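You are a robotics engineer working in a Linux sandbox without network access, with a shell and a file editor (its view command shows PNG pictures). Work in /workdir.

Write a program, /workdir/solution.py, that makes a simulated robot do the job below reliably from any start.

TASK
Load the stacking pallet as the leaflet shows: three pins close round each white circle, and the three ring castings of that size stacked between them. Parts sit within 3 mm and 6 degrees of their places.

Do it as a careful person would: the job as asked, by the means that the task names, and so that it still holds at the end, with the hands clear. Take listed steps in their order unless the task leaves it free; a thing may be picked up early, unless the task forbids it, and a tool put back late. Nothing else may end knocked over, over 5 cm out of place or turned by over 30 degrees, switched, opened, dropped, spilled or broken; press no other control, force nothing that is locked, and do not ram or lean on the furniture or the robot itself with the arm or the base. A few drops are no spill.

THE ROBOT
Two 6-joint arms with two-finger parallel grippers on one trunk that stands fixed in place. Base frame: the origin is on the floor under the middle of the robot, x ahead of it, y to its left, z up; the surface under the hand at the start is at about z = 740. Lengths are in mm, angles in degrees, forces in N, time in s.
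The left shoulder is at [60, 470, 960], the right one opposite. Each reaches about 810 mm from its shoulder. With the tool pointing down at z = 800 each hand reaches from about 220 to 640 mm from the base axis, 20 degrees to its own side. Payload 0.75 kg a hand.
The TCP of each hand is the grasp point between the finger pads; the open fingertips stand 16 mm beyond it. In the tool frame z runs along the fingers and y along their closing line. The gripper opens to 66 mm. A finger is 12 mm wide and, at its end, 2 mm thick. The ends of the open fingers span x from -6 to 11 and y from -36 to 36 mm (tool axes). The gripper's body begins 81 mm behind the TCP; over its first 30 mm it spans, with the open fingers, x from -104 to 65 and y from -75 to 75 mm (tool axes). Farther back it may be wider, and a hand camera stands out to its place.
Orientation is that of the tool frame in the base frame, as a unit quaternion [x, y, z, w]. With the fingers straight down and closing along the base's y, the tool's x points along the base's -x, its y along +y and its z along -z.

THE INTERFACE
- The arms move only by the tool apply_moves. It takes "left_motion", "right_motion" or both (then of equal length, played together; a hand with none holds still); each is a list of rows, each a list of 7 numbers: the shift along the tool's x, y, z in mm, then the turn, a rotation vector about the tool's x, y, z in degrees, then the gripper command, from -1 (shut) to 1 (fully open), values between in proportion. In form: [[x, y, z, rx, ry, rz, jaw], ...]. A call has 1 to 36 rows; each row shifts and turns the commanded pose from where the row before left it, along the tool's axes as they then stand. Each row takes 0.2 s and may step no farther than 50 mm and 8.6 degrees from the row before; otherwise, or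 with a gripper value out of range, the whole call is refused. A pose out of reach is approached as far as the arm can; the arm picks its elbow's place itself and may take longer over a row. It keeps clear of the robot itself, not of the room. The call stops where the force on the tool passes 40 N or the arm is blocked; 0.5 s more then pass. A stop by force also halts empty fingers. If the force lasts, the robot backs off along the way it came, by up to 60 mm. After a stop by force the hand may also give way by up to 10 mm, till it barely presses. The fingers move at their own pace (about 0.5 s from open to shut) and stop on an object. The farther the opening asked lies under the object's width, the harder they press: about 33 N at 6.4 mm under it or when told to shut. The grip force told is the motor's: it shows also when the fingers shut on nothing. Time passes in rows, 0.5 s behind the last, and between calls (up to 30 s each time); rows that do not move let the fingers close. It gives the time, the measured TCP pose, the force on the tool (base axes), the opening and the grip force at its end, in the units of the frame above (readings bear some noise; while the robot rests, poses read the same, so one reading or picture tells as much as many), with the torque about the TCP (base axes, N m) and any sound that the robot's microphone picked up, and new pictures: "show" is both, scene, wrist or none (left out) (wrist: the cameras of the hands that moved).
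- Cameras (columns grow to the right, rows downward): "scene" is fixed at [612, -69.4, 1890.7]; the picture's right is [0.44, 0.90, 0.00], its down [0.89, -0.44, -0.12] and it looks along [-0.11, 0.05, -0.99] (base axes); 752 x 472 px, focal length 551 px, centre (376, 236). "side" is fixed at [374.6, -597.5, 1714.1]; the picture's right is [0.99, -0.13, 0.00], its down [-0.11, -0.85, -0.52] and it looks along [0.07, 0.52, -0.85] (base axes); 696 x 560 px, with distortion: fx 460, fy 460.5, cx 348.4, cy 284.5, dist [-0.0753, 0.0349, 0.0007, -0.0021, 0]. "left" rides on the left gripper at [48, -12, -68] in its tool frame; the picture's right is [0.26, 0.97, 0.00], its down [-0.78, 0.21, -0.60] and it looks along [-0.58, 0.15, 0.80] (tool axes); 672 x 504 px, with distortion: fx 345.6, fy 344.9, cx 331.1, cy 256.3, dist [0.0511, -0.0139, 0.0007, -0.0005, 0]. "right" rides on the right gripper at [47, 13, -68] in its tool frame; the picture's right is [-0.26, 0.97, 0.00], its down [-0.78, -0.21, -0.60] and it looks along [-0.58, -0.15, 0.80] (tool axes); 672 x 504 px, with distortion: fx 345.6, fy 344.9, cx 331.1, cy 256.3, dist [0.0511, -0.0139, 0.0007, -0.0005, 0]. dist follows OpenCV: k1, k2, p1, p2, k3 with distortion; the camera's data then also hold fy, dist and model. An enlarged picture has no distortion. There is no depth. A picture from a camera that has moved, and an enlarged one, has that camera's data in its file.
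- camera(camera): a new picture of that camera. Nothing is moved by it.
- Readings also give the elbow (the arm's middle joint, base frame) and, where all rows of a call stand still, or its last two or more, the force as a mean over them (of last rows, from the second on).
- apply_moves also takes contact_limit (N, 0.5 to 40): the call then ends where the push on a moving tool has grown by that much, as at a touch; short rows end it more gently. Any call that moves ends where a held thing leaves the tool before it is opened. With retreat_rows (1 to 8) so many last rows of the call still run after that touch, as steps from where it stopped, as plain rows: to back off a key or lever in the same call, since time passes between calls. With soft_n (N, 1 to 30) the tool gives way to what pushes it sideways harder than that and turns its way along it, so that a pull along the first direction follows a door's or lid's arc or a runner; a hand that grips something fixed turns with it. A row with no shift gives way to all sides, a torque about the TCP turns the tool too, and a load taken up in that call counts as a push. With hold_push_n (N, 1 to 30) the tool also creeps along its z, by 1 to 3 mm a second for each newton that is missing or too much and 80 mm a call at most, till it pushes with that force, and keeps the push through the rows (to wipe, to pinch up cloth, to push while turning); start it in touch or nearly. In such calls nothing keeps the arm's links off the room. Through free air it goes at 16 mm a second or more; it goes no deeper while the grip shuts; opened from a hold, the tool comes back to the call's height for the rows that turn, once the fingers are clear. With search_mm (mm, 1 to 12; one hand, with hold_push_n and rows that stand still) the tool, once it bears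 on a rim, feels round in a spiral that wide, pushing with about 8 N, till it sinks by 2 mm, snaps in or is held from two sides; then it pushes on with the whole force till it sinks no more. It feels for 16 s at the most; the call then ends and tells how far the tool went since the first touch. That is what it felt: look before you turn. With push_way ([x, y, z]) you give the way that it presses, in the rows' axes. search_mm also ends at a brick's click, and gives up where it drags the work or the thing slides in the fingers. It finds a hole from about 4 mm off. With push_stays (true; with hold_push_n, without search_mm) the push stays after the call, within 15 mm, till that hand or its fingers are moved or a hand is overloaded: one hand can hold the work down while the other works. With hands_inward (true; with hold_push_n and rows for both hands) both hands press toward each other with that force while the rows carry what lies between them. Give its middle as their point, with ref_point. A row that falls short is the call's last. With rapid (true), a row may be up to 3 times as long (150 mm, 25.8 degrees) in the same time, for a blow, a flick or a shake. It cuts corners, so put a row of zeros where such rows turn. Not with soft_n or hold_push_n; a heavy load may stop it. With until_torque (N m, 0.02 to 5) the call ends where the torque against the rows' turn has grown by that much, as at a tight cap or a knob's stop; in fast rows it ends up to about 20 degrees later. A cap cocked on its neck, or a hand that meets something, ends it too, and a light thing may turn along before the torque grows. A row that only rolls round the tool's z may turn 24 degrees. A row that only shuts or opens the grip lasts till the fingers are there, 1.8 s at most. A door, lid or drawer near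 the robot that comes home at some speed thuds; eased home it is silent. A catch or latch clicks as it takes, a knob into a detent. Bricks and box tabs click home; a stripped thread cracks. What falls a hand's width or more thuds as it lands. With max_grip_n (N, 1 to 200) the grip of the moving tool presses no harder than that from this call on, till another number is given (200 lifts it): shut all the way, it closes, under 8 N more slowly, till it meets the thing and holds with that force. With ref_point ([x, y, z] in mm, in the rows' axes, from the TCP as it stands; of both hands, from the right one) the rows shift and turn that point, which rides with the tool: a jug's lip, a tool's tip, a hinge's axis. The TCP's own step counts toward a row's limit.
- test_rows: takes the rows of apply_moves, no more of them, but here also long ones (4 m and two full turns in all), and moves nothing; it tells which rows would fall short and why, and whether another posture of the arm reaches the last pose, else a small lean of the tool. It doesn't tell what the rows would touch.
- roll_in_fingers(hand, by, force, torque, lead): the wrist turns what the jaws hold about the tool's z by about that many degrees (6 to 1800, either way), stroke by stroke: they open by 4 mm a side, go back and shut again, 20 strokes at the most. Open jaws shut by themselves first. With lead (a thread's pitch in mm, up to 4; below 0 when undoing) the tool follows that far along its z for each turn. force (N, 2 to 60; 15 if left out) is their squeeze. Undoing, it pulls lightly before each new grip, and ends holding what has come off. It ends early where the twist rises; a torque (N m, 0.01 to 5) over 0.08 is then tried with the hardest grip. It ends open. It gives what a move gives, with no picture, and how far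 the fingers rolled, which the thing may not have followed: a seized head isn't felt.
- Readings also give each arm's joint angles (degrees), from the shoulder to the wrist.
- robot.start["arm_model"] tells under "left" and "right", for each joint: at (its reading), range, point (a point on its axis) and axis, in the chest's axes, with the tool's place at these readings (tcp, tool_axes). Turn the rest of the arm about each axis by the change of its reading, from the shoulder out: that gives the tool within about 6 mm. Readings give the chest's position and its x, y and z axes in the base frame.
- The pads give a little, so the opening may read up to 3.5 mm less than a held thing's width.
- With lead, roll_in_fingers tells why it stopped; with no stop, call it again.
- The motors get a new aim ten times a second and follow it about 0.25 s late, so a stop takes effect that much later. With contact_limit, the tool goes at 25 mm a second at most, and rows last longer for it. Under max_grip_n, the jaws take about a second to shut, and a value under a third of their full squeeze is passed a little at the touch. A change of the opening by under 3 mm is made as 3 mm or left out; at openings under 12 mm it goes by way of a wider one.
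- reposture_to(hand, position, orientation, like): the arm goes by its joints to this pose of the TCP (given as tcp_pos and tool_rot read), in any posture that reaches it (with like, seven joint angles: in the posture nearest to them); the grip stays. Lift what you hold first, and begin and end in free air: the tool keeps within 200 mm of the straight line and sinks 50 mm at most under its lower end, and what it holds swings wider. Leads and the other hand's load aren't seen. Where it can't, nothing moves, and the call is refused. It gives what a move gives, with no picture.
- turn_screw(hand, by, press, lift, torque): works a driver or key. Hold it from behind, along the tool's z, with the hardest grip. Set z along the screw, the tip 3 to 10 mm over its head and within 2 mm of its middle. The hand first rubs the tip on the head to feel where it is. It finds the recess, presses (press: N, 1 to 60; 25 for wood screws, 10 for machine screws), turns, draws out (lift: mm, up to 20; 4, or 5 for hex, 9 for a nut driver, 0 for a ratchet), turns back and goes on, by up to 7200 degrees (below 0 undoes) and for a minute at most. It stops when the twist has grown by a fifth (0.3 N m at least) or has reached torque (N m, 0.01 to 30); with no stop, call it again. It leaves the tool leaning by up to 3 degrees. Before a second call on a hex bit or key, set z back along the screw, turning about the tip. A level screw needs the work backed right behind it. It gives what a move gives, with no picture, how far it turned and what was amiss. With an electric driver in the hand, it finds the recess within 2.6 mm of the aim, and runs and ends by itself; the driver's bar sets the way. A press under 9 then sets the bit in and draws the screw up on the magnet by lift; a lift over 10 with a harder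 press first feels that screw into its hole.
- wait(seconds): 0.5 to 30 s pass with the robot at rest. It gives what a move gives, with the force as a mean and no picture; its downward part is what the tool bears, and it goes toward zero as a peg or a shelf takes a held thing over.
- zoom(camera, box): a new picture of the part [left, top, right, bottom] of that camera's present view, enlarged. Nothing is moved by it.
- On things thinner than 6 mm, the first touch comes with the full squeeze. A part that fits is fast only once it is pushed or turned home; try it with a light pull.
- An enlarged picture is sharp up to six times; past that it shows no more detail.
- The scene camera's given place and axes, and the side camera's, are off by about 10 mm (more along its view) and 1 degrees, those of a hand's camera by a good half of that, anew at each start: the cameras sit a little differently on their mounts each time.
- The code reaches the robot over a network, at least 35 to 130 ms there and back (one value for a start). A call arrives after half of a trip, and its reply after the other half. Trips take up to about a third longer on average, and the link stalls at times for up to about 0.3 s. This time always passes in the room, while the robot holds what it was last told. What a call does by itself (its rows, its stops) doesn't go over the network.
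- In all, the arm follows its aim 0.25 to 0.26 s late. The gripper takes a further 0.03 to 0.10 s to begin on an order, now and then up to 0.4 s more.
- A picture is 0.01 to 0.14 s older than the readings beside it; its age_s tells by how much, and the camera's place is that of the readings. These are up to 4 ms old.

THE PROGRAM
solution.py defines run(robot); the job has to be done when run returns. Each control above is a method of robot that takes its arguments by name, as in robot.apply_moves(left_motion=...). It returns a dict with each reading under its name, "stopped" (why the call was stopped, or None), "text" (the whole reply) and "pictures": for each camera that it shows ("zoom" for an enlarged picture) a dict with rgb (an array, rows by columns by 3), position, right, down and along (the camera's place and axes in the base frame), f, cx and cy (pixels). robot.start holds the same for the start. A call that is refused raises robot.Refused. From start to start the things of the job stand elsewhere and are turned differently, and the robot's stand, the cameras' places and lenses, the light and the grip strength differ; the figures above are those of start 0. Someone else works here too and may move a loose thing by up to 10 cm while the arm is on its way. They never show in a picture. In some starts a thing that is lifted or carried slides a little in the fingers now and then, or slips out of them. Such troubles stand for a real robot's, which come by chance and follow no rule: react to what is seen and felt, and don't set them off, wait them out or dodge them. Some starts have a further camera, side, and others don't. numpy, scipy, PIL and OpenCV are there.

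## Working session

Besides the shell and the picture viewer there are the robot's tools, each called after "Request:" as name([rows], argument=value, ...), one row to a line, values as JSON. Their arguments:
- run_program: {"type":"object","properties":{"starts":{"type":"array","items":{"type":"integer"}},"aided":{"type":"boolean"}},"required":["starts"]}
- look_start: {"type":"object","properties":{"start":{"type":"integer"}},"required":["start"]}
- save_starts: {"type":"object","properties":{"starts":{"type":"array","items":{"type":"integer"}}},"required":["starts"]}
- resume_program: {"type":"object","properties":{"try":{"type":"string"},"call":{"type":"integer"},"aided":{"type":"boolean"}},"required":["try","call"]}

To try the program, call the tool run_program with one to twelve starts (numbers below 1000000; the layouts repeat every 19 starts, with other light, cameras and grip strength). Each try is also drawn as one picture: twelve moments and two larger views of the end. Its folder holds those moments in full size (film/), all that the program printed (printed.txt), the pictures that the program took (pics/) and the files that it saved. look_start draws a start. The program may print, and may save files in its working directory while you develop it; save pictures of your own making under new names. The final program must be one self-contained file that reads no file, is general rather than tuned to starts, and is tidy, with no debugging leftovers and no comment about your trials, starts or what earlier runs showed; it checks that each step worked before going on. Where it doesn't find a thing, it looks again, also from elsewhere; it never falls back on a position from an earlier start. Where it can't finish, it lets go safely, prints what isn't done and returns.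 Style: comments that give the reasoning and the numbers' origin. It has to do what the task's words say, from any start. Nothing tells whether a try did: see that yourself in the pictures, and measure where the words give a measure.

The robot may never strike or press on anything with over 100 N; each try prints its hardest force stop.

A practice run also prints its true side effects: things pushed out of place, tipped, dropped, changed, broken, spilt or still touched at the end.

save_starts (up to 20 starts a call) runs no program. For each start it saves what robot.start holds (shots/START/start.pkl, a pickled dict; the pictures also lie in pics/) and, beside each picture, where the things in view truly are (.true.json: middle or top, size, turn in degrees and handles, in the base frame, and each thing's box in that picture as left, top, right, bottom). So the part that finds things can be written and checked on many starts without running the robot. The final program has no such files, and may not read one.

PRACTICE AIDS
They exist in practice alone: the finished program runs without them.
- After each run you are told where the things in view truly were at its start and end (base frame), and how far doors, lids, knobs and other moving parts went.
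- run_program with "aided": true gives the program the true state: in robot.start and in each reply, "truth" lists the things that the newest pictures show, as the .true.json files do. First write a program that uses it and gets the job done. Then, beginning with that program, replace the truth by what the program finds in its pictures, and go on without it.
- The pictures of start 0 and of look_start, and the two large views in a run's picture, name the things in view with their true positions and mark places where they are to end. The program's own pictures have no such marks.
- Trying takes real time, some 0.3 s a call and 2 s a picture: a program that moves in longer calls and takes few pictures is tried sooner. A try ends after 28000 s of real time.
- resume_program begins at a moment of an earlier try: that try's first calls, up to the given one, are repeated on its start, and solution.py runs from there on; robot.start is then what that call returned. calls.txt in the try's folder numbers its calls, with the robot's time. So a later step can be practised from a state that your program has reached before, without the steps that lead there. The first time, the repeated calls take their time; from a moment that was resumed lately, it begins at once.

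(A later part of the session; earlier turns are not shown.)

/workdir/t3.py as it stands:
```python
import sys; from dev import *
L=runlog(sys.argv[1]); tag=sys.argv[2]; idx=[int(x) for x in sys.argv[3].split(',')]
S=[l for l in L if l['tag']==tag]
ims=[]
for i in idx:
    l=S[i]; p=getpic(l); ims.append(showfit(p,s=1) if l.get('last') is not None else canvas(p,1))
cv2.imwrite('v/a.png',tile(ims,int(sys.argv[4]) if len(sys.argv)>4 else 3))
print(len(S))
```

Request:
run_program(starts=[3,5,10,17])

```text
start 3: the program ran to its end; ended at 1104 s after 525 calls; force stops 0; side effects: none; picture: runs/018_start3/film.png
truly, at the start (base frame, mm): locating pin middle [302.0, -293.0, 781.0], turned -65.0 degrees; locating pin middle [320.0, -333.0, 781.0], turned -65.0 degrees; locating pin middle [338.0, -373.0, 781.0], turned -65.0 degrees; locating pin middle [342.0, -275.0, 781.0], turned -65.0 degrees; locating pin middle [360.0, -315.0, 781.0], turned -65.0 degrees; locating pin middle [378.0, -355.0, 781.0], turned -65.0 degrees; locating pin middle [382.0, -257.0, 781.0], turned -65.0 degrees; locating pin middle [400.0, -297.0, 781.0], turned -65.0 degrees; locating pin middle [418.0, -337.0, 781.0], turned -65.0 degrees; large ring casting middle [413.0, 155.0, 748.0], turned -82.0 degrees; large ring casting middle [580.0, 285.0, 748.0], turned -50.0 degrees; large ring casting middle [443.0, -524.0, 748.0], turned 16.0 degrees; medium ring casting middle [406.0, 274.0, 748.0], turned -99.0 degrees; medium ring casting middle [594.0, 138.0, 748.0], turned 98.0 degrees; medium ring casting middle [593.0, -533.0, 748.0], turned -22.0 degrees; small ring casting middle [730.0, 266.0, 748.0], turned -72.0 degrees
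truly, at the end (base frame, mm): locating pin middle [495.0, 55.0, 784.0], turned 15.0 degrees; locating pin middle [498.0, -68.0, 784.0], turned 18.0 degrees; locating pin middle [570.0, 12.0, 784.0], turned 95.0 degrees; locating pin middle [495.0, -32.0, 784.0], turned 13.0 degrees; locating pin middle [501.0, -248.0, 784.0], turned -67.0 degrees; locating pin middle [498.0, -144.0, 784.0], turned 0.0 degrees; locating pin middle [564.0, -106.0, 784.0], turned 5.0 degrees; locating pin middle [558.0, -215.0, 784.0], turned -18.0 degrees; locating pin middle [501.0, -182.0, 784.0], turned -24.0 degrees; large ring casting middle [521.0, 12.0, 788.0], turned 0.0 degrees; large ring casting middle [520.0, 11.0, 772.0], turned -17.0 degrees; large ring casting middle [521.0, 11.0, 804.0], turned 149.0 degrees; medium ring casting middle [519.0, -105.0, 788.0], turned -117.0 degrees; medium ring casting middle [521.0, -106.0, 804.0], turned -24.0 degrees; medium ring casting middle [520.0, -105.0, 772.0], turned 61.0 degrees; small ring casting middle [520.0, -216.0, 804.0], turned 140.0 degrees
 0.87 [ 0.1 -0.1 -0.1] [ 0.3 -0.2  0.2]
  over [ 0.6 -1.   6. ]
  cones [  0.3  -0.6 -12.4]
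  down [ 0.7 -0.8 -0.5] 0.0
  centre [ 1.  -0.4 -0.5]
  centre [ 1.4 -0.1 -0.6]
  centre [ 1.4 -0.  -0.6]
  centre [ 1.3 -0.1 -0.6]
  centre [ 1.3 -0.1 -0.6]
  let go [ 1.2 -0.6 -0.6]
  pallet True 97 0.86 [-0.1 -0.1  0. ] [ 0.  -0.  -0.1]
  placed 67 0.77 [-0.6 -0.6] [ 0.9 -0.7 -0.2]
plan small ring Site(kind='stack', at=(2, 1)) direct inf whole 5.6 left tilt 42 mat [685.  173.4] -> mat [321.4 -33.9]
  ring 118 1.0 [ 0.  -0.1] [ 0.6 -0.4 -0. ]
  ring 103 0.91 [ 0. -0.] [ 0. -0. -0.]
  grip at [ 0.  -2.1  0.5]
  lifted 58.8 58.8 33.2
  held 77 0.86 [ 0.2 -0. ] [0.9 0.1 0.2]
  mat [ 2.4 -6.6  3.5]
plan small ring Site(kind='stack', at=(2, 1)) direct 0.0 whole 0.0 right tilt 6 mat [321.4 -33.9] -> stack [2 1]
  ring 98 0.95 [ 0.3 -0.2] [-0.1 -7.7 -0.2]
  ring 89 0.98 [ 0.1 -0.1] [-0.1  0.1  0. ]
  grip at [-0.1  0.1 -0.2]
  lifted 12.3 12.4 32.8
  held 73 0.99 [0.  0.1] [ 0.6 -0.5  0.1]
  held 58 0.78 [0.1 0. ] [ 0.   0.  -0.1]
  pallet False 50 0.68 [0.2 0.  0.5] [ 0.1 -0.3  0.6]
  held 60 0.81 [0.  0.1] [-0.  -0.   0.1]
  pallet False 45 0.67 [-0.  0. -0.] [ 0.2 -0.8  0.2]
  over [-1.   0.3  4.8]
  cones [  1.8  -1.3 -10.1]
  down [ 1.7 -1.3 -0.2] 0.0
  centre [ 1.6 -1.3 -0.3]
  centre [ 1.  -1.2 -0.3]
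  centre [-0.3  0.2 -0.7]
  let go [-0.4  0.  -0.7]
  pallet False 53 0.66 [-0. -0.  0.] [-0.2 -0.2 -0.1]
  placed 66 0.76 [-0.2 -0. ] [-0.7 -0.7 -0.4]
plan small ring Site(kind='stack', at=(2, 2)) direct inf whole 5.6 left tilt 45 mat [721.8 268.2] -> mat [321.4 -33.9]
  ring 116 0.99 [ 0. -0.] [ 1.  -0.1  0. ]
  ring 104 0.94 [0. 0.] [0. 0. 0.]
  grip at [-0.7 -1.6  0.6]
  lifted 59.4 59.4 32.7
  held 67 0.72 [ 0.1 -0.4] [1.2 0.  0.2]
  mat [ 1.9 -5.8  2.4]
plan small ring Site(kind='stack', at=(2, 2)) direct 0.0 whole 0.0 right tilt 0 mat [321.4 -33.9] -> stack [2 2]
  ring 89 1.0 [0. 0.] [ 0.8 -7.7 -0.1]
  ring 83 0.99 [-0. -0.] [-0.   0.2  0.1]
  grip at [-2.   0.5 -0. ]
  lifted 12.4 12.4 32.8
  held 69 0.99 [0.4 0.3] [-0.  -0.7  0.7]
  held 54 0.77 [0.2 0.2] [-0.   0.  -0.1]
  pallet False 55 0.9 [-0.1  0.   0.1] [-0.3  1.3  1.4]
  held 47 0.68 [ 0.1 -0.1] [-0. -0.  0.]
  pallet False 38 0.76 [-0.  -0.  -0.1] [ 0.6 -0.5  0.1]
  over [-0.2 -0.5  5.4]
  cones [ -0.8  -1.4 -11.7]
  down [ 0.4 -0.9 -1.2] 0.1
  centre [ 0.1 -0.7 -1.3]
  let go [ 0.4 -0.6 -1.3]
  pallet False 51 0.69 [ 0. -0. -0.] [ 0.   0.2 -0.5]
  placed 52 0.78 [-0.5  0.2] [-0.1 -1.  -0.3]
END 18

start 5: the program ran to its end; ended at 1223 s after 535 calls; force stops 0; side effects: none; picture: runs/018_start5/film.png
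truly, at the start (base frame, mm): locating pin middle [385.0, -123.0, 781.0], turned -85.0 degrees; locating pin middle [389.0, -167.0, 781.0], turned -85.0 degrees; locating pin middle [392.0, -211.0, 781.0], turned -85.0 degrees; locating pin middle [429.0, -119.0, 781.0], turned -85.0 degrees; locating pin middle [432.0, -163.0, 781.0], turned -85.0 degrees; locating pin middle [436.0, -207.0, 781.0], turned -85.0 degrees; locating pin middle [472.0, -115.0, 781.0], turned -85.0 degrees; locating pin middle [476.0, -159.0, 781.0], turned -85.0 degrees; locating pin middle [480.0, -203.0, 781.0], turned -85.0 degrees; large ring casting middle [432.0, 291.0, 748.0], turned -80.0 degrees; large ring casting middle [620.0, 443.0, 748.0], turned -55.0 degrees; large ring casting middle [442.0, -368.0, 748.0], turned -22.0 degrees; medium ring casting middle [422.0, 426.0, 748.0], turned 62.0 degrees; medium ring casting middle [584.0, 295.0, 748.0], turned -61.0 degrees; medium ring casting middle [602.0, -352.0, 748.0], turned 136.0 degrees; small ring casting middle [777.0, 485.0, 748.0], turned -164.0 degrees
truly, at the end (base frame, mm): locating pin middle [621.0, 162.0, 784.0], turned -10.0 degrees; locating pin middle [551.0, -98.0, 784.0], turned -153.0 degrees; locating pin middle [548.0, 6.0, 784.0], turned -150.0 degrees; locating pin middle [545.0, 205.0, 784.0], turned -19.0 degrees; locating pin middle [615.0, 44.0, 784.0], turned -170.0 degrees; locating pin middle [608.0, -65.0, 784.0], turned -143.0 degrees; locating pin middle [545.0, 119.0, 784.0], turned -22.0 degrees; locating pin middle [548.0, 83.0, 784.0], turned -27.0 degrees; locating pin middle [551.0, -32.0, 784.0], turned -133.0 degrees; large ring casting middle [570.0, 161.0, 788.0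], turned -179.0 degrees; large ring casting middle [570.0, 162.0, 772.0], turned -128.0 degrees; large ring casting middle [570.0, 161.0, 804.0], turned -19.0 degrees; medium ring casting middle [570.0, 44.0, 788.0], turned -41.0 degrees; medium ring casting middle [571.0, 44.0, 772.0], turned -47.0 degrees; medium ring casting middle [572.0, 44.0, 804.0], turned -94.0 degrees; small ring casting middle [777.0, 485.0, 748.0], turned -164.0 degrees
.6 -8.8]
  down [ 0.7  0.8 -0.1] 0.0
  centre [ 0.8 -0.6  0.1]
  centre [ 0.9 -1.4 -0.2]
  centre [ 0.8 -0.9 -0.2]
  centre [-1.  -0.1 -0.2]
  centre [-0.9 -0.   0.6]
  let go [-0.4 -0.8  0.6]
  pallet False 112 0.85 [ 0. -0. -0.] [ 0.2  0.  -0.1]
  placed 57 0.85 [0.2 0.1] [-0.9 -0.9 -0.3]
plan small ring Site(kind='stack', at=(2, 2)) direct inf whole inf left tilt 0 mat [783.2 487.6] -> stack [2 2]
TROUBLE no hand has room and reach to bring a small ring to its place
  survey 0.81 [(2, 783.0, 488.0)]
plan small ring Site(kind='stack', at=(2, 2)) direct inf whole inf left tilt 0 mat [783.3 487.8] -> stack [2 2]
TROUBLE no hand has room and reach to bring a small ring to its place
  survey 0.81 [(2, 783.0, 488.0)]
plan small ring Site(kind='stack', at=(2, 2)) direct inf whole inf left tilt 0 mat [783.3 487.6] -> stack [2 2]
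TROUBLE no hand has room and reach to bring a small ring to its place
  survey 0.81 [(2, 783.0, 488.0)]
plan small ring Site(kind='stack', at=(2, 2)) direct inf whole inf left tilt 0 mat [783.2 487.7] -> stack [2 2]
TROUBLE no hand has room and reach to bring a small ring to its place
  survey 0.81 [(2, 783.0, 488.0)]
plan small ring Site(kind='stack', at=(2, 2)) direct inf whole inf left tilt 0 mat [783.3 487.6] -> stack [2 2]
TROUBLE no hand has room and reach to bring a small ring to its place
  survey 0.81 [(2, 783.0, 488.0)]
plan small ring Site(kind='stack', at=(2, 2)) direct inf whole inf left tilt 0 mat [783.2 487.6] -> stack [2 2]
TROUBLE no hand has room and reach to bring a small ring to its place
  survey 0.81 [(2, 783.0, 488.0)]
plan small ring Site(kind='stack', at=(2, 2)) direct inf whole inf left tilt 0 mat [783.2 487.7] -> stack [2 2]
TROUBLE no hand has room and reach to bring a small ring to its place
  survey 0.81 [(2, 783.0, 488.0)]
plan small ring Site(kind='stack', at=(2, 2)) direct inf whole inf left tilt 0 mat [783.2 487.7] -> stack [2 2]
TROUBLE no hand has room and reach to bring a small ring to its place
  survey 0.81 [(2, 783.0, 488.0)]
plan small ring Site(kind='stack', at=(2, 2)) direct inf whole inf left tilt 0 mat [783.2 487.6] -> stack [2 2]
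TROUBLE no hand has room and reach to bring a small ring to its place
  survey 0.81 [(2, 783.0, 488.0)]
plan small ring Site(kind='stack', at=(2, 2)) direct inf whole inf left tilt 0 mat [783.3 487.5] -> stack [2 2]
TROUBLE no hand has room and reach to bring a small ring to its place
  survey 0.81 [(2, 783.0, 488.0)]
NOT DONE no small ring came to its place
END 17

start 10: the program ran to its end; ended at 1328 s after 622 calls; force stops 1, the hardest at 40 N; side effects: none; picture: runs/018_start10/film.png
truly, at the start (base frame, mm): locating pin middle [372.0, -185.0, 781.0], turned -84.0 degrees; locating pin middle [376.0, -229.0, 781.0], turned -84.0 degrees; locating pin middle [380.0, -273.0, 781.0], turned -84.0 degrees; locating pin middle [416.0, -181.0, 781.0], turned -84.0 degrees; locating pin middle [420.0, -225.0, 781.0], turned -84.0 degrees; locating pin middle [424.0, -269.0, 781.0], turned -84.0 degrees; locating pin middle [459.0, -177.0, 781.0], turned -84.0 degrees; locating pin middle [464.0, -221.0, 781.0], turned -84.0 degrees; locating pin middle [468.0, -264.0, 781.0], turned -84.0 degrees; large ring casting middle [408.0, 283.0, 748.0], turned -59.0 degrees; large ring casting middle [577.0, 464.0, 748.0], turned -51.0 degrees; large ring casting middle [470.0, -404.0, 748.0], turned -8.0 degrees; medium ring casting middle [345.0, 435.0, 748.0], turned -70.0 degrees; medium ring casting middle [534.0, 277.0, 748.0], turned -79.0 degrees; medium ring casting middle [593.0, -343.0, 748.0], turned 18.0 degrees; small ring casting middle [730.0, 465.0, 748.0], turned -84.0 degrees
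truly, at the end (base frame, mm): locating pin middle [571.0, 162.0, 784.0], turned -10.0 degrees; locating pin middle [565.0, 44.0, 784.0], turned -10.0 degrees; locating pin middle [559.0, -65.0, 784.0], turned -137.0 degrees; locating pin middle [495.0, 206.0, 784.0], turned -30.0 degrees; locating pin middle [498.0, 82.0, 784.0], turned -35.0 degrees; locating pin middle [501.0, -32.0, 784.0], turned -15.0 degrees; locating pin middle [495.0, 118.0, 784.0], turned -18.0 degrees; locating pin middle [497.0, 5.0, 784.0], turned -33.0 degrees; locating pin middle [501.0, -98.0, 784.0], turned -96.0 degrees; large ring casting middle [520.0, 162.0, 788.0], turned -22.0 degrees; large ring casting middle [520.0, 161.0, 772.0], turned -77.0 degrees; large ring casting middle [521.0, 163.0, 804.0], turned 64.0 degrees; medium ring casting middle [521.0, 45.0, 788.0], turned -20.0 degrees; medium ring casting middle [521.0, 43.0, 772.0], turned -36.0 degrees; medium ring casting middle [519.0, 42.0, 804.0], turned -9.0 degrees; small ring casting middle [520.0, -65.0, 788.0], turned 116.0 degrees
[ 0.1  0.1 -0.1] [ 0.3  0.2 -0. ]
  over [ 0.6 -0.1  6.3]
  cones [  1.4   0.5 -11. ]
  down [ 2.3  0.8 -0.1] 0.0
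  centre [2.5 0.2 0. ]
  centre [ 2.1 -0.   0.1]
  centre [ 0.8  0.3 -0.1]
  let go [-0.   0.8 -0.1]
  pallet True 97 0.87 [ 0. -0. -0.] [ 0.3  0.2 -0.2]
  placed 51 0.84 [ 0.  -0.3] [-0.3 -0.2 -0.1]
plan small ring Site(kind='stack', at=(2, 1)) direct 3.7 whole 3.5 left tilt 33 mat [732.3 459.8] -> mat [330.9  38. ]
  ring 115 0.99 [ 0.1 -0.1] [-1.8 -0.2 -0.1]
  ring 73 0.96 [-0.   0.1] [ 0.1 -0.1  0. ]
  grip at [ 1.  -1.1  0.3]
  lifted 14.1 14.1 33.1
  held 63 0.85 [-0.5 -2.3] [5.1 1.3 0.6]
  mat [ 1.1 -2.8 -0.2]
plan small ring Site(kind='stack', at=(2, 1)) direct 0.7 whole 0.7 right tilt 24 mat [330.9  38. ] -> stack [2 1]
  ring 94 0.98 [0. 0.] [ 4.1 -2.4 -0.1]
  ring 101 0.97 [-0.  -0.1] [-0.1  0.1  0. ]
  grip at [-0.9  0.5  0.2]
  lifted 13.1 13.1 32.8
  held 67 0.91 [-0.4 -0.4] [3.3 0.7 0.2]
  held 51 0.69 [-0.   0.1] [ 0.   0.1 -0. ]
  pallet True 87 0.78 [0.1 0.  0.1] [0.1 0.3 0.8]
  held 43 0.58 [-0.1  0. ] [-0.1  0.   0.1]
  pallet True 57 0.73 [ 0.  -0.  -0.1] [-0.2  0.4  0.5]
  over [-1.  0.  4.]
  cones [ 1.8 -0.4 -6.3]
  down [1.  0.3 5. ] 2.2
  centre [0.8 0.2 3.8]
  let go [0.2 0.8 3.8]
  pallet True 96 0.79 [ 0.1 -0.1 -0. ] [ 0.7 -0.1 -0.2]
  placed 78 0.93 [ 0.  -0.2] [ 0.1 -0.1 -0.5]
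plan small ring Site(kind='stack', at=(2, 2)) direct 10.0 whole 9.1 left tilt 48 mat [768.8 323. ] -> mat [380.9 -32. ]
  ring 116 0.99 [ 0.  -0.1] [-2.3  0.  -0.1]
  ring 90 0.92 [-0. -0.] [-0.  -0.1  0. ]
  grip at [-0.6  2.9  2.5]
  lifted 59.2 59.2 33.1
  held 69 0.78 [ 0.4 -0. ] [1.3 0.  0.2]
  mat [ 3.5 -2.5 -0.6]
plan small ring Site(kind='stack', at=(2, 2)) direct 0.2 whole 0.2 right tilt 24 mat [380.9 -32. ] -> stack [2 2]
  ring 77 1.0 [-0. -0.] [ 5.4 -1.8 -0.1]
  ring 73 0.94 [ 0. -0.] [-0.   0.1 -0. ]
  grip at [-0.2 -1.7 -0.1]
  lifted 13.4 13.4 33.0
  held 63 0.89 [ 0.2 -0.4] [ 1.4 -1.1  0.2]
  held 58 0.82 [ 0.1 -0.1] [ 0.1  0.1 -0.2]
  pallet False 27 0.75 [ 0.1 -0.  -0.1] [-0.3 -0.3  0. ]
  held 51 0.72 [-0.1  0. ] [-0.1  0.   0. ]
  pallet False 33 0.63 [ 0.1 -0.1  0. ] [ 0.6  0.6 -0.8]
  over [0.7 0.1 5. ]
  cones [  0.2  -0.3 -11.1]
  down [ 2.3 -0.7  0.4] 0.0
  centre [ 2.7 -1.   0.5]
  centre [ 0.9 -0.1  0.6]
  centre [-1.3 -0.1  0.6]
  centre [-2.2  1.   0.5]
  centre [-1.3  0.9  0.7]
  let go [-1.6 -0.2  0.7]
  pallet False 36 0.64 [ 0.2 -0.1  0. ] [-0.   0.2  0.4]
  placed 72 0.94 [-0.   0.2] [-1.2  0.2 -0.2]
END 18

start 17: the program ran to its end; ended at 683 s after 349 calls; force stops 0; side effects: none; picture: runs/018_start17/film.png
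truly, at the start (base frame, mm): locating pin middle [353.0, -185.0, 781.0], turned -115.0 degrees; locating pin middle [334.0, -224.0, 781.0], turned -115.0 degrees; locating pin middle [315.0, -264.0, 781.0], turned -115.0 degrees; locating pin middle [393.0, -204.0, 781.0], turned -115.0 degrees; locating pin middle [374.0, -243.0, 781.0], turned -115.0 degrees; locating pin middle [355.0, -283.0, 781.0], turned -115.0 degrees; locating pin middle [433.0, -223.0, 781.0], turned -115.0 degrees; locating pin middle [414.0, -262.0, 781.0], turned -115.0 degrees; locating pin middle [395.0, -302.0, 781.0], turned -115.0 degrees; large ring casting middle [423.0, 215.0, 748.0], turned -61.0 degrees; large ring casting middle [563.0, 447.0, 748.0], turned -87.0 degrees; large ring casting middle [404.0, -403.0, 748.0], turned 100.0 degrees; medium ring casting middle [444.0, 378.0, 748.0], turned -72.0 degrees; medium ring casting middle [554.0, 332.0, 748.0], turned -81.0 degrees; medium ring casting middle [511.0, -399.0, 748.0], turned -10.0 degrees; small ring casting middle [781.0, 373.0, 748.0], turned -122.0 degrees
truly, at the end (base frame, mm): locating pin middle [570.0, 112.0, 784.0], turned 33.0 degrees; locating pin middle [501.0, -12.0, 771.0], turned -131.0 degrees; locating pin middle [495.0, 155.0, 784.0], turned -66.0 degrees; locating pin middle [389.0, -208.0, 781.0], turned -127.0 degrees; locating pin middle [558.0, -115.0, 784.0], turned 176.0 degrees; locating pin middle [498.0, 32.0, 784.0], turned -149.0 degrees; locating pin middle [495.0, 69.0, 784.0], turned -157.0 degrees; locating pin middle [498.0, -44.0, 784.0], turned -166.0 degrees; locating pin middle [564.0, -6.0, 784.0], turned -154.0 degrees; large ring casting middle [423.0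, 215.0, 748.0], turned -61.0 degrees; large ring casting middle [563.0, 447.0, 748.0], turned -87.0 degrees; large ring casting middle [404.0, -403.0, 748.0], turned 100.0 degrees; medium ring casting middle [444.0, 378.0, 748.0], turned -72.0 degrees; medium ring casting middle [554.0, 332.0, 748.0], turned -81.0 degrees; medium ring casting middle [511.0, -399.0, 748.0], turned -10.0 degrees; small ring casting middle [781.0, 373.0, 748.0], turned -122.0 degrees
 0.1  0. ] [-0.7  0.7 -0. ]
  held 59 0.88 [-0.7 -0.4] [-0.7  0.5 -0.8]
  pallet True 128 0.76 [ 0.2  0.  -0. ] [ 0.1  0.4 -0.2]
  feel [ 0.3 -0.2 -6.3]
  push [  0.4  -0.3 -15.7]
  pallet True 143 0.81 [ 0.1 -0.   0. ] [-0.1 -0.1  0.1]
  pin 60 0.95 [-0.3 -0.1] [ 0.   0.1 -0.2]
TROUBLE no pin is to be seen
  survey 0.85 [(0, 416.0, -408.0), (0, 553.0, 447.0), (1, 523.0, -400.0), (1, 547.0, 332.0), (1, 436.0, 375.0), (2, 773.0, 379.0), (2, 680.0, 234.0), (2, 679.0, -209.0), (0, 420.0, 212.0)]
TROUBLE no pin is to be seen
  survey 0.85 [(0, 553.0, 447.0), (0, 416.0, -408.0), (1, 523.0, -400.0), (1, 547.0, 332.0), (1, 436.0, 375.0), (2, 680.0, 234.0), (2, 773.0, 379.0), (2, 679.0, -209.0), (0, 420.0, 212.0)]
TROUBLE no pin is to be seen
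  survey 0.85 [(0, 553.0, 447.0), (0, 416.0, -408.0), (1, 523.0, -401.0), (1, 547.0, 332.0), (1, 436.0, 375.0), (2, 680.0, 234.0), (2, 773.0, 379.0), (2, 679.0, -209.0), (0, 420.0, 212.0)]
TROUBLE no pin is to be seen
  survey 0.85 [(0, 553.0, 447.0), (0, 416.0, -408.0), (1, 523.0, -400.0), (1, 547.0, 332.0), (1, 436.0, 375.0), (2, 680.0, 234.0), (2, 773.0, 379.0), (2, 679.0, -209.0), (0, 420.0, 212.0)]
TROUBLE no pin is to be seen
  survey 0.85 [(0, 416.0, -408.0), (0, 553.0, 447.0), (1, 523.0, -400.0), (1, 547.0, 332.0), (1, 436.0, 375.0), (2, 773.0, 379.0), (2, 680.0, 234.0), (2, 679.0, -209.0), (0, 420.0, 212.0)]
TROUBLE no pin is to be seen
  survey 0.85 [(0, 416.0, -408.0), (0, 553.0, 447.0), (1, 523.0, -401.0), (1, 547.0, 332.0), (1, 436.0, 375.0), (2, 773.0, 379.0), (2, 680.0, 234.0), (2, 679.0, -209.0), (0, 420.0, 212.0)]
TROUBLE no pin is to be seen
  survey 0.85 [(0, 553.0, 447.0), (0, 416.0, -408.0), (1, 523.0, -400.0), (1, 547.0, 332.0), (1, 436.0, 375.0), (2, 773.0, 379.0), (2, 680.0, 234.0), (2, 679.0, -209.0), (0, 420.0, 212.0)]
TROUBLE no pin is to be seen
  survey 0.85 [(0, 553.0, 447.0), (0, 416.0, -408.0), (1, 523.0, -400.0), (1, 547.0, 332.0), (1, 436.0, 375.0), (2, 773.0, 379.0), (2, 680.0, 234.0), (2, 679.0, -209.0), (0, 420.0, 212.0)]
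TROUBLE no pin is to be seen
  survey 0.85 [(0, 553.0, 447.0), (0, 416.0, -407.0), (1, 523.0, -401.0), (1, 547.0, 332.0), (1, 436.0, 375.0), (2, 680.0, 234.0), (2, 773.0, 379.0), (2, 679.0, -209.0), (0, 420.0, 212.0)]
TROUBLE no pin is to be seen
  survey 0.85 [(0, 553.0, 447.0), (0, 416.0, -408.0), (1, 523.0, -400.0), (1, 547.0, 332.0), (1, 436.0, 375.0), (2, 773.0, 379.0), (2, 680.0, 234.0), (2, 679.0, -209.0), (0, 420.0, 212.0)]
NOT DONE no pin came to its place
END 7
```

```bash
cd /workdir; for s in 3 5 10 17; do echo "== $s"; grep -n -B4 -A2 "TROUBLE\|CUT\|RETRY\|NOT SEEN" runs/018_start$s/printed.txt | grep -v "survey\|no pin is\|no hand has\|direct inf whole inf" | cut -c1-170 | head -60; done
```

```text
== 3
== 5
36-  pin 41 0.93 [ 0.1 -0. ] [-0.5 -0.1 -0.3]
37-plan pin Site(kind='pallet', at=2) direct 4.3 whole 3.2 right tilt 39 block 8 -> pallet 12
38-  block 42 0.91 [-0.6] [-5.4 -1.4]
39-  block 12 1.0   pin 12 0.21 [ 0.3 -0.1] [-0.4 -0.9 -1.6]
40:TROUBLE the pin in the block is not where it was
42-plan pin Site(kind='pallet', at=2) direct 3.1 whole 3.1 left tilt 45 block 8 -> pallet 2
--
130-  feel [ 1.5 -0.4 -1.5]
131-  feel [ 1.3 -1.2 -1.9]
132-  feel [-1.8 -0.2 -4.7]
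133-  push [ 4.9  0.  -4.1]
134:RETRY
135-  held 40 0.57 [ 1.2 13.5] [ 4.3 -0.3  0.1]
136-  pallet True 247 0.92 [ 0.   0.  -0.1] [-0.   0.3 -0.4]
--
145-  feel [ 0.5  1.3 -2. ]
146-  feel [ 0.3  1.4 -2.3]
147-  feel [-1.7  0.3 -2.8]
148-  feel [ 0.8 -0.7 -0.8]
149:RETRY
150-  held 62 0.9 [ 0.3 -0.1] [ 0.1 -0.2 -0. ]
151-  pallet True 239 0.91 [ 0.  -0.1 -0. ] [-1.3  0.1 -0.8]
--
365-  let go [-0.4 -0.8  0.6]
366-  pallet False 112 0.85 [ 0. -0. -0.] [ 0.2  0.  -0.1]
367-  placed 57 0.85 [0.2 0.1] [-0.9 -0.9 -0.3]
398-NOT DONE no small ring came to its place
== 10
178-  feel [-0.1  0.5 11.6]
179-  feel [ 0.6  0.8 11.5]
180-  feel [-3.  -0.1 10.7]
181-  feel [0.8 0.5 9.9]
182:RETRY
183-  held 33 0.49 [0.5 1.1] [ 0.2 -0.2 -0.6]
184-  pallet True 226 0.9 [-0.   0.1  0. ] [-0.   0.2  0. ]
--
191-  feel [ 3.2 -0.9  5.7]
192-  feel [ 1.7 -0.1  3.6]
193-  feel [ -5.4   0.5 -13.1]
194-  push [ -1.5   0.7 -14.2]
195:CUT right stopped in row 1 (right hand): the force on the tool passed its limit at 40 N (the readings are from after the stop); the commanded pose is now the measured
196-  pallet True 247 0.89 [ 0.1 -0.1 -0. ] [-0.5 -0.3  0.1]
197-  pin 44 0.7 [-0.1  0.5] [0.2 0.4 0.9]
--
348-  placed 52 0.88 [ 0.6 -0.2] [ 0.8  0.7 -0.2]
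349-plan medium ring Site(kind='stack', at=(1, 2)) direct 1.3 whole 1.3 right tilt 39 mat [ 594.1 -348.5] -> stack [1 2]
350-  ring 60 1.0 [ 0.1 -0. ] [ 1.4 -0.5 -0. ]
351-  no ring 5 0.07
352:TROUBLE the medium ring is not where it was
354-plan medium ring Site(kind='stack', at=(1, 2)) direct 1.3 whole 1.3 right tilt 39 mat [ 613.5 -401.9] -> stack [1 2]
== 17
31-  feel [5.9 0.5 2.9]
32-  feel [ 0.5  0.4 -1.2]
33-  feel [-1.6  0.7 -3.5]
34-  push [ 4.4 -0.7 -3.5]
35:RETRY
36-  held 22 0.4 [-0.6  8.9] [3.5 0.2 0.1]
37-  pallet False 98 0.88 [ 0.  -0.1  0.1] [-0.1 -0.4 -0.1]
--
46-  feel [ 0.   0.2 -2.5]
47-  feel [ 1.2  0.3 -2.4]
48-  feel [ 0.1  0.1 -2.5]
49-  feel [-0.4 -0.1 -2.8]
50:RETRY
51-  held 31 0.55 [ 0.6 -2.4] [-0.5 -0.5 -0.1]
52-  pallet True 109 0.87 [-0.  -0.1 -0. ] [-0.1 -0.3  0.3]
--
61-  feel [ 1.  -0.5  6.1]
62-  feel [-2.2 -0.3  5.6]
63-  feel [-0.9 -0.6  5.1]
64-  feel [ 0.8 -0.6  5.1]
65:RETRY
66-  held 31 0.6 [ -0.1 -15. ] [-5.  -0.   0.3]
67-  pallet True 121 0.89 [-0.1 -0.   0.1] [-0.2 -0.3 -0.1]
--
76-  feel [ 0.1 -0.4  5.1]
77-  feel [-1.2 -0.1  4.9]
78-  feel [-0.9 -0.3  4.6]
79-  feel [ 0.5 -0.6  4.5]
80:RETRY
81-  held 24 0.49 [-0.1 -8.3] [-2.8 -0.1  0. ]
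82-  pallet True 105 0.8 [-0.1  0.1 -0.1] [0.1 0.1 0.7]
83:TROUBLE the pin does not go into its place
84-  held 31 0.63 [ -0.6 -10. ] [-3.1 -0.1 -0. ]
85-  pallet True 168 0.92 [ 0.3 -0.   0.1] [-1.  -1.1  0.2]
--
109-  block 58 1.0 [0.8] [-2.7  1. ]
110-  block 35 1.0 [0.] [0. 0.]
111-  pin 62 0.98 [-0.2 -0.1] [ 0.5 -0.6 -1. ]
112-  grip at [ 0.4 -0.5 -0.2]
113:CUT right stopped in row 6 (right hand): the held thing left the tool; the commanded pose is now the measured one [] 0.0 [ 385.4 -208.4  830.9]
114:TROUBLE the pin slipped out of the right hand
116-plan pin Site(kind='pallet', at=1) direct inf whole 3.0 right tilt 24 block 1 -> pallet 12
--
135-  pin 59 0.94 [-0.3 -0.3] [-0.  -0.2 -1.1]
136-  grip at [0.5 0.4 0. ]
137-  lifted 12.6 12.9 33.5
138-  held 22 0.39 [-0.3  2.2] [ 0.9  0.1 -0.1]
139:CUT left stopped in row 5 (left hand): the held thing left the tool; the commanded pose is now the measured one [] 0.0 [465.6  -2.2 903.2]
140:TROUBLE the pin slipped out of the left hand
142-plan pin Site(kind='pallet', at=1) direct inf whole 2.8 right tilt 24 block 0 -> pallet 12
--
243-  feel [ 0.3 -0.2 -6.3]
244-  push [  0.4  -0.3 -15.7]
245-  pallet True 143 0.81 [ 0.1 -0.   0. ] [-0.1 -0.1  0.1]
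246-  pin 60 0.95 [-0.3 -0.1] [ 0.   0.1 -0.2]
267-NOT DONE no pin came to its place
```

View /workdir/runs/018_start17/film.png

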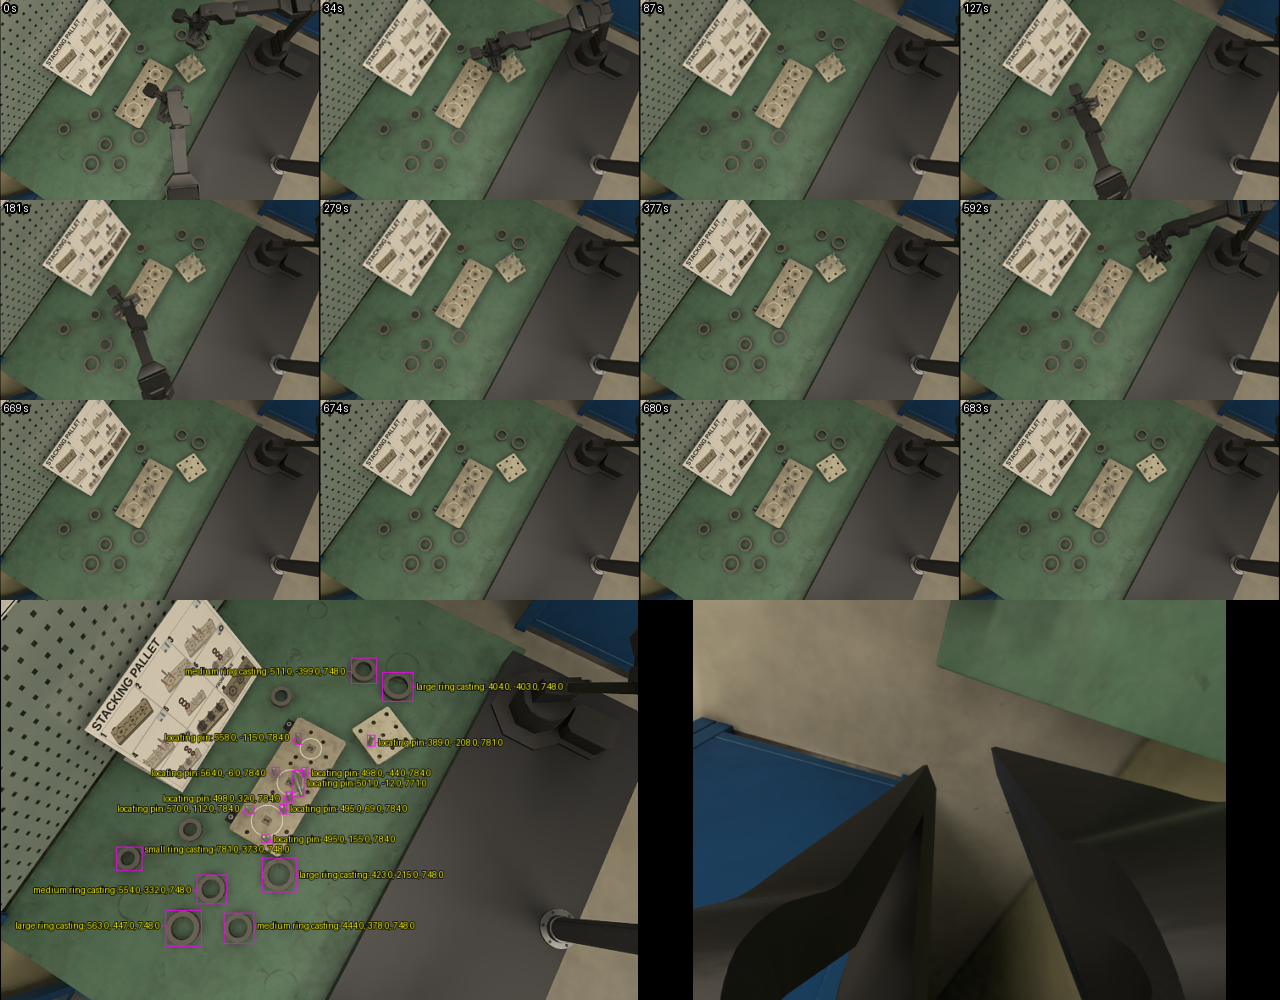

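```bash
cd /workdir && sed -n 18,37p runs/018_start17/printed.txt | cut -c1-140; sed -n 84,107p runs/018_start17/printed.txt | cut -c1-140; echo; sed -n 162,195p runs/018_start10/printed.txt | cut -c1-140; echo; sed -n 118,157p runs/018_start5/printed.txt | cut -c1-140; python3 t3.py runs/018_start17 held 3,4,5,6,7,8,9,10,12 3
```

```text
  pallet True 368 0.9 [ 0. -0.  0.] [-0.2 -0.1  0.2]
  pin 53 0.84 [-0.  -0.1] [ 0.6  0.3 -1.6]
plan pin Site(kind='pallet', at=0) direct 0.2 whole 0.2 left tilt 27 pallet 12 -> pallet 0
  pallet True 446 0.93 [-0.1 -0.3  0.1] [-2.9  1.9  0.9]
  pallet True 318 0.92 [-0.1  0.  -0. ] [0.1 0.2 0.1]
  pin 60 0.95 [-0.2 -0.1] [ 0.3 -0.  -1. ]
  grip at [ 0.6  0.7 -0.5]
  lifted 12.9 12.9 33.1
  held 28 0.51 [-1.5 -4.8] [-1.4  0.2 -0.1]
  held 27 0.49 [  0.2 -10.6] [-3.9 -0.4 -0.1]
  pallet True 297 0.9 [0.1 0.3 0. ] [ 1.7  0.3 -0.4]
  held 33 0.6 [-1.2 -5. ] [-1.8  0.  -0.1]
  pallet False 79 0.82 [-0.2 -0.2 -0.2] [ 1.1  1.  -0.4]
  feel [5.9 0.5 2.9]
  feel [ 0.5  0.4 -1.2]
  feel [-1.6  0.7 -3.5]
  push [ 4.4 -0.7 -3.5]
RETRY
  held 22 0.4 [-0.6  8.9] [3.5 0.2 0.1]
  pallet False 98 0.88 [ 0.  -0.1  0.1] [-0.1 -0.4 -0.1]
  held 31 0.63 [ -0.6 -10. ] [-3.1 -0.1 -0. ]
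  pallet True 168 0.92 [ 0.3 -0.   0.1] [-1.  -1.1  0.2]
  held 30 0.62 [-0.   0.9] [ 0.8  0.1 -0.1]
  pallet True 124 0.91 [-0.1  0.2  0. ] [-0.   0.3  0.3]
  feel [-1.2 -0.5 -6.9]
  push [  2.2  -0.8 -12.3]
  pallet True 158 0.92 [ 0. -0.  0.] [-0.4 -0.1 -0.1]
  pin 58 0.92 [ 0.2 -0.1] [ 0.5 -0.4 -2.6]
  survey 0.85 [(0, 553.0, 447.0), (0, 416.0, -408.0), (1, 523.0, -400.0), (1, 547.0, 332.0), (1, 436.0, 375.0), (2, 680.0, 234.0), (2, 773.0
plan pin Site(kind='pallet', at=0) direct 0.2 whole 0.2 left tilt 24 pallet 9 -> pallet 0
  pallet True 699 0.94 [-0.  -0.1  0. ] [ 1.3 -0.6 -0.8]
  pallet True 480 0.94 [-0. -0. -0.] [-0.1  0.2  0.4]
  pin 56 0.89 [-0.1 -0.1] [ 0.2 -0.2 -0.7]
  grip at [-1.4  0.4 -1.6]
  lifted 12.6 12.6 33.3
  held 49 0.91 [ 0.8 -0.9] [-0.2 -0.4 -0.2]
  held 52 0.96 [-0.1 -0.1] [-0.2 -0.1  0.1]
  pallet True 243 0.88 [0.1 0.1 0.1] [-0.7  0.6 -0.2]
  held 46 0.85 [-0.2  0.4] [0.2 0.1 0.2]
  pallet True 121 0.8 [-0.1 -0.  -0.1] [ 0.6 -0.2 -0.1]
  feel [ 0.5  0.5 -8.5]
  push [  1.8   0.5 -15.9]
  pallet True 120 0.89 [-0.  0.  0.] [0.1 0.1 0.1]
  pin 59 0.94 [ 0.1 -0.4] [-0.2  0.  -0.1]

  block 60 0.98 [0.5] [-1.  -0.1]
  block 25 0.93 [-0.] [ 0. -0.]
  pin 60 0.95 [ 0.4 -0.1] [ 0.2 -0.7 -0.5]
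  grip at [ 0.1  0.5 -0. ]
  lifted 12.8 12.8 32.9
  held 33 0.49 [-0.  11.1] [ 3.8 -0.1 -0.2]
  held 25 0.37 [-0.3 10.5] [ 3.6 -0.1 -0.3]
  pallet True 348 0.89 [ 0.2 -0.1  0. ] [-0.2 -0.  -0.1]
  held 28 0.41 [-0.3 13.3] [ 4.5 -0.  -0.3]
  pallet True 231 0.9 [-0.1  0.1 -0. ] [0.3 0.2 0.1]
  feel [10.4  0.9 13.9]
  feel [ 0.6  0.2 12.7]
  feel [ 1.2  0.4 12.6]
  feel [ 0.6  0.1 12.3]
  feel [ 0.5  0.2 12.3]
  feel [-0.6 -0.3 11.8]
  feel [-0.1  0.5 11.6]
  feel [ 0.6  0.8 11.5]
  feel [-3.  -0.1 10.7]
  feel [0.8 0.5 9.9]
RETRY
  held 33 0.49 [0.5 1.1] [ 0.2 -0.2 -0.6]
  pallet True 226 0.9 [-0.   0.1  0. ] [-0.   0.2  0. ]
  held 25 0.38 [-0.7  9.8] [ 3.7  0.5 -0.2]
  pallet True 223 0.88 [ 0. -0.  0.] [ 0.2 -0.  -0.1]
  feel [ 8.  -5.   6.3]
  feel [ 3.2 -4.1  6. ]
  feel [ 3.  -2.8  5.9]
  feel [ 2.6 -1.9  5.8]
  feel [ 3.2 -0.9  5.7]
  feel [ 1.7 -0.1  3.6]
  feel [ -5.4   0.5 -13.1]
  push [ -1.5   0.7 -14.2]
CUT right stopped in row 1 (right hand): the force on the tool passed its limit at 40 N (the readings are from after the stop); the commande

  pin 61 0.97 [ 0.2 -0.5] [ 0.4 -0.1 -1. ]
plan pin Site(kind='pallet', at=5) direct 1.1 whole 1.1 right tilt 36 block 0 -> pallet 5
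  block 54 1.0 [0.1] [1.2 0.1]
  block 51 0.98 [-0.1] [-0.1  0. ]
  pin 59 0.95 [ 0.4 -0.2] [ 0.5  0.7 -1.3]
  grip at [ 0.1  0.2 -0.6]
  lifted 13.0 13.0 23.7
  held 62 0.91 [-1.  -0.5] [-0.2  0.2 -0.3]
  held 58 0.84 [ 0.  -0.7] [-0.5 -0.  -0.7]
  pallet True 408 0.91 [-0.  -0.   0.3] [ 1.3  1.4 -1.6]
  held 44 0.64 [0.7 4.4] [ 1.5 -0.2 -0.6]
  pallet True 232 0.91 [ 0.1  0.1 -0.1] [ 0.6 -1.1  0.7]
  feel [ 1.5 -0.4 -1.5]
  feel [ 1.3 -1.2 -1.9]
  feel [-1.8 -0.2 -4.7]
  push [ 4.9  0.  -4.1]
RETRY
  held 40 0.57 [ 1.2 13.5] [ 4.3 -0.3  0.1]
  pallet True 247 0.92 [ 0.   0.  -0.1] [-0.   0.3 -0.4]
  held 63 0.91 [-0.6  1.8] [0.4 0.2 0.5]
  pallet True 210 0.88 [ 0.1  0.2 -0.1] [ 1.3 -0.1  0.8]
  feel [ 2.8  2.  -0. ]
  feel [-0.6  0.7 -2.9]
  feel [-1.3  1.9 -2.8]
  feel [ 1.6 -1.9 -2. ]
  feel [ 0.9 -0.2 -1.7]
  feel [-0.2 -0.9 -3.2]
  feel [ 0.5  1.3 -2. ]
  feel [ 0.3  1.4 -2.3]
  feel [-1.7  0.3 -2.8]
  feel [ 0.8 -0.7 -0.8]
RETRY
  held 62 0.9 [ 0.3 -0.1] [ 0.1 -0.2 -0. ]
  pallet True 239 0.91 [ 0.  -0.1 -0. ] [-1.3  0.1 -0.8]
  held 66 0.96 [-0.   0.1] [-0.  0.  0.]
  pallet True 220 0.91 [-0.  -0.1  0. ] [-0.   0.3 -0. ]
  feel [ 1.3 -0.1 -2.7]
  feel [ 1.1 -0.6 -5.7]
  push [  1.5  -0.5 -17.4]
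  pallet True 220 0.93 [0. 0. 0.] [-0.1 -0.1 -0.2]
43
```

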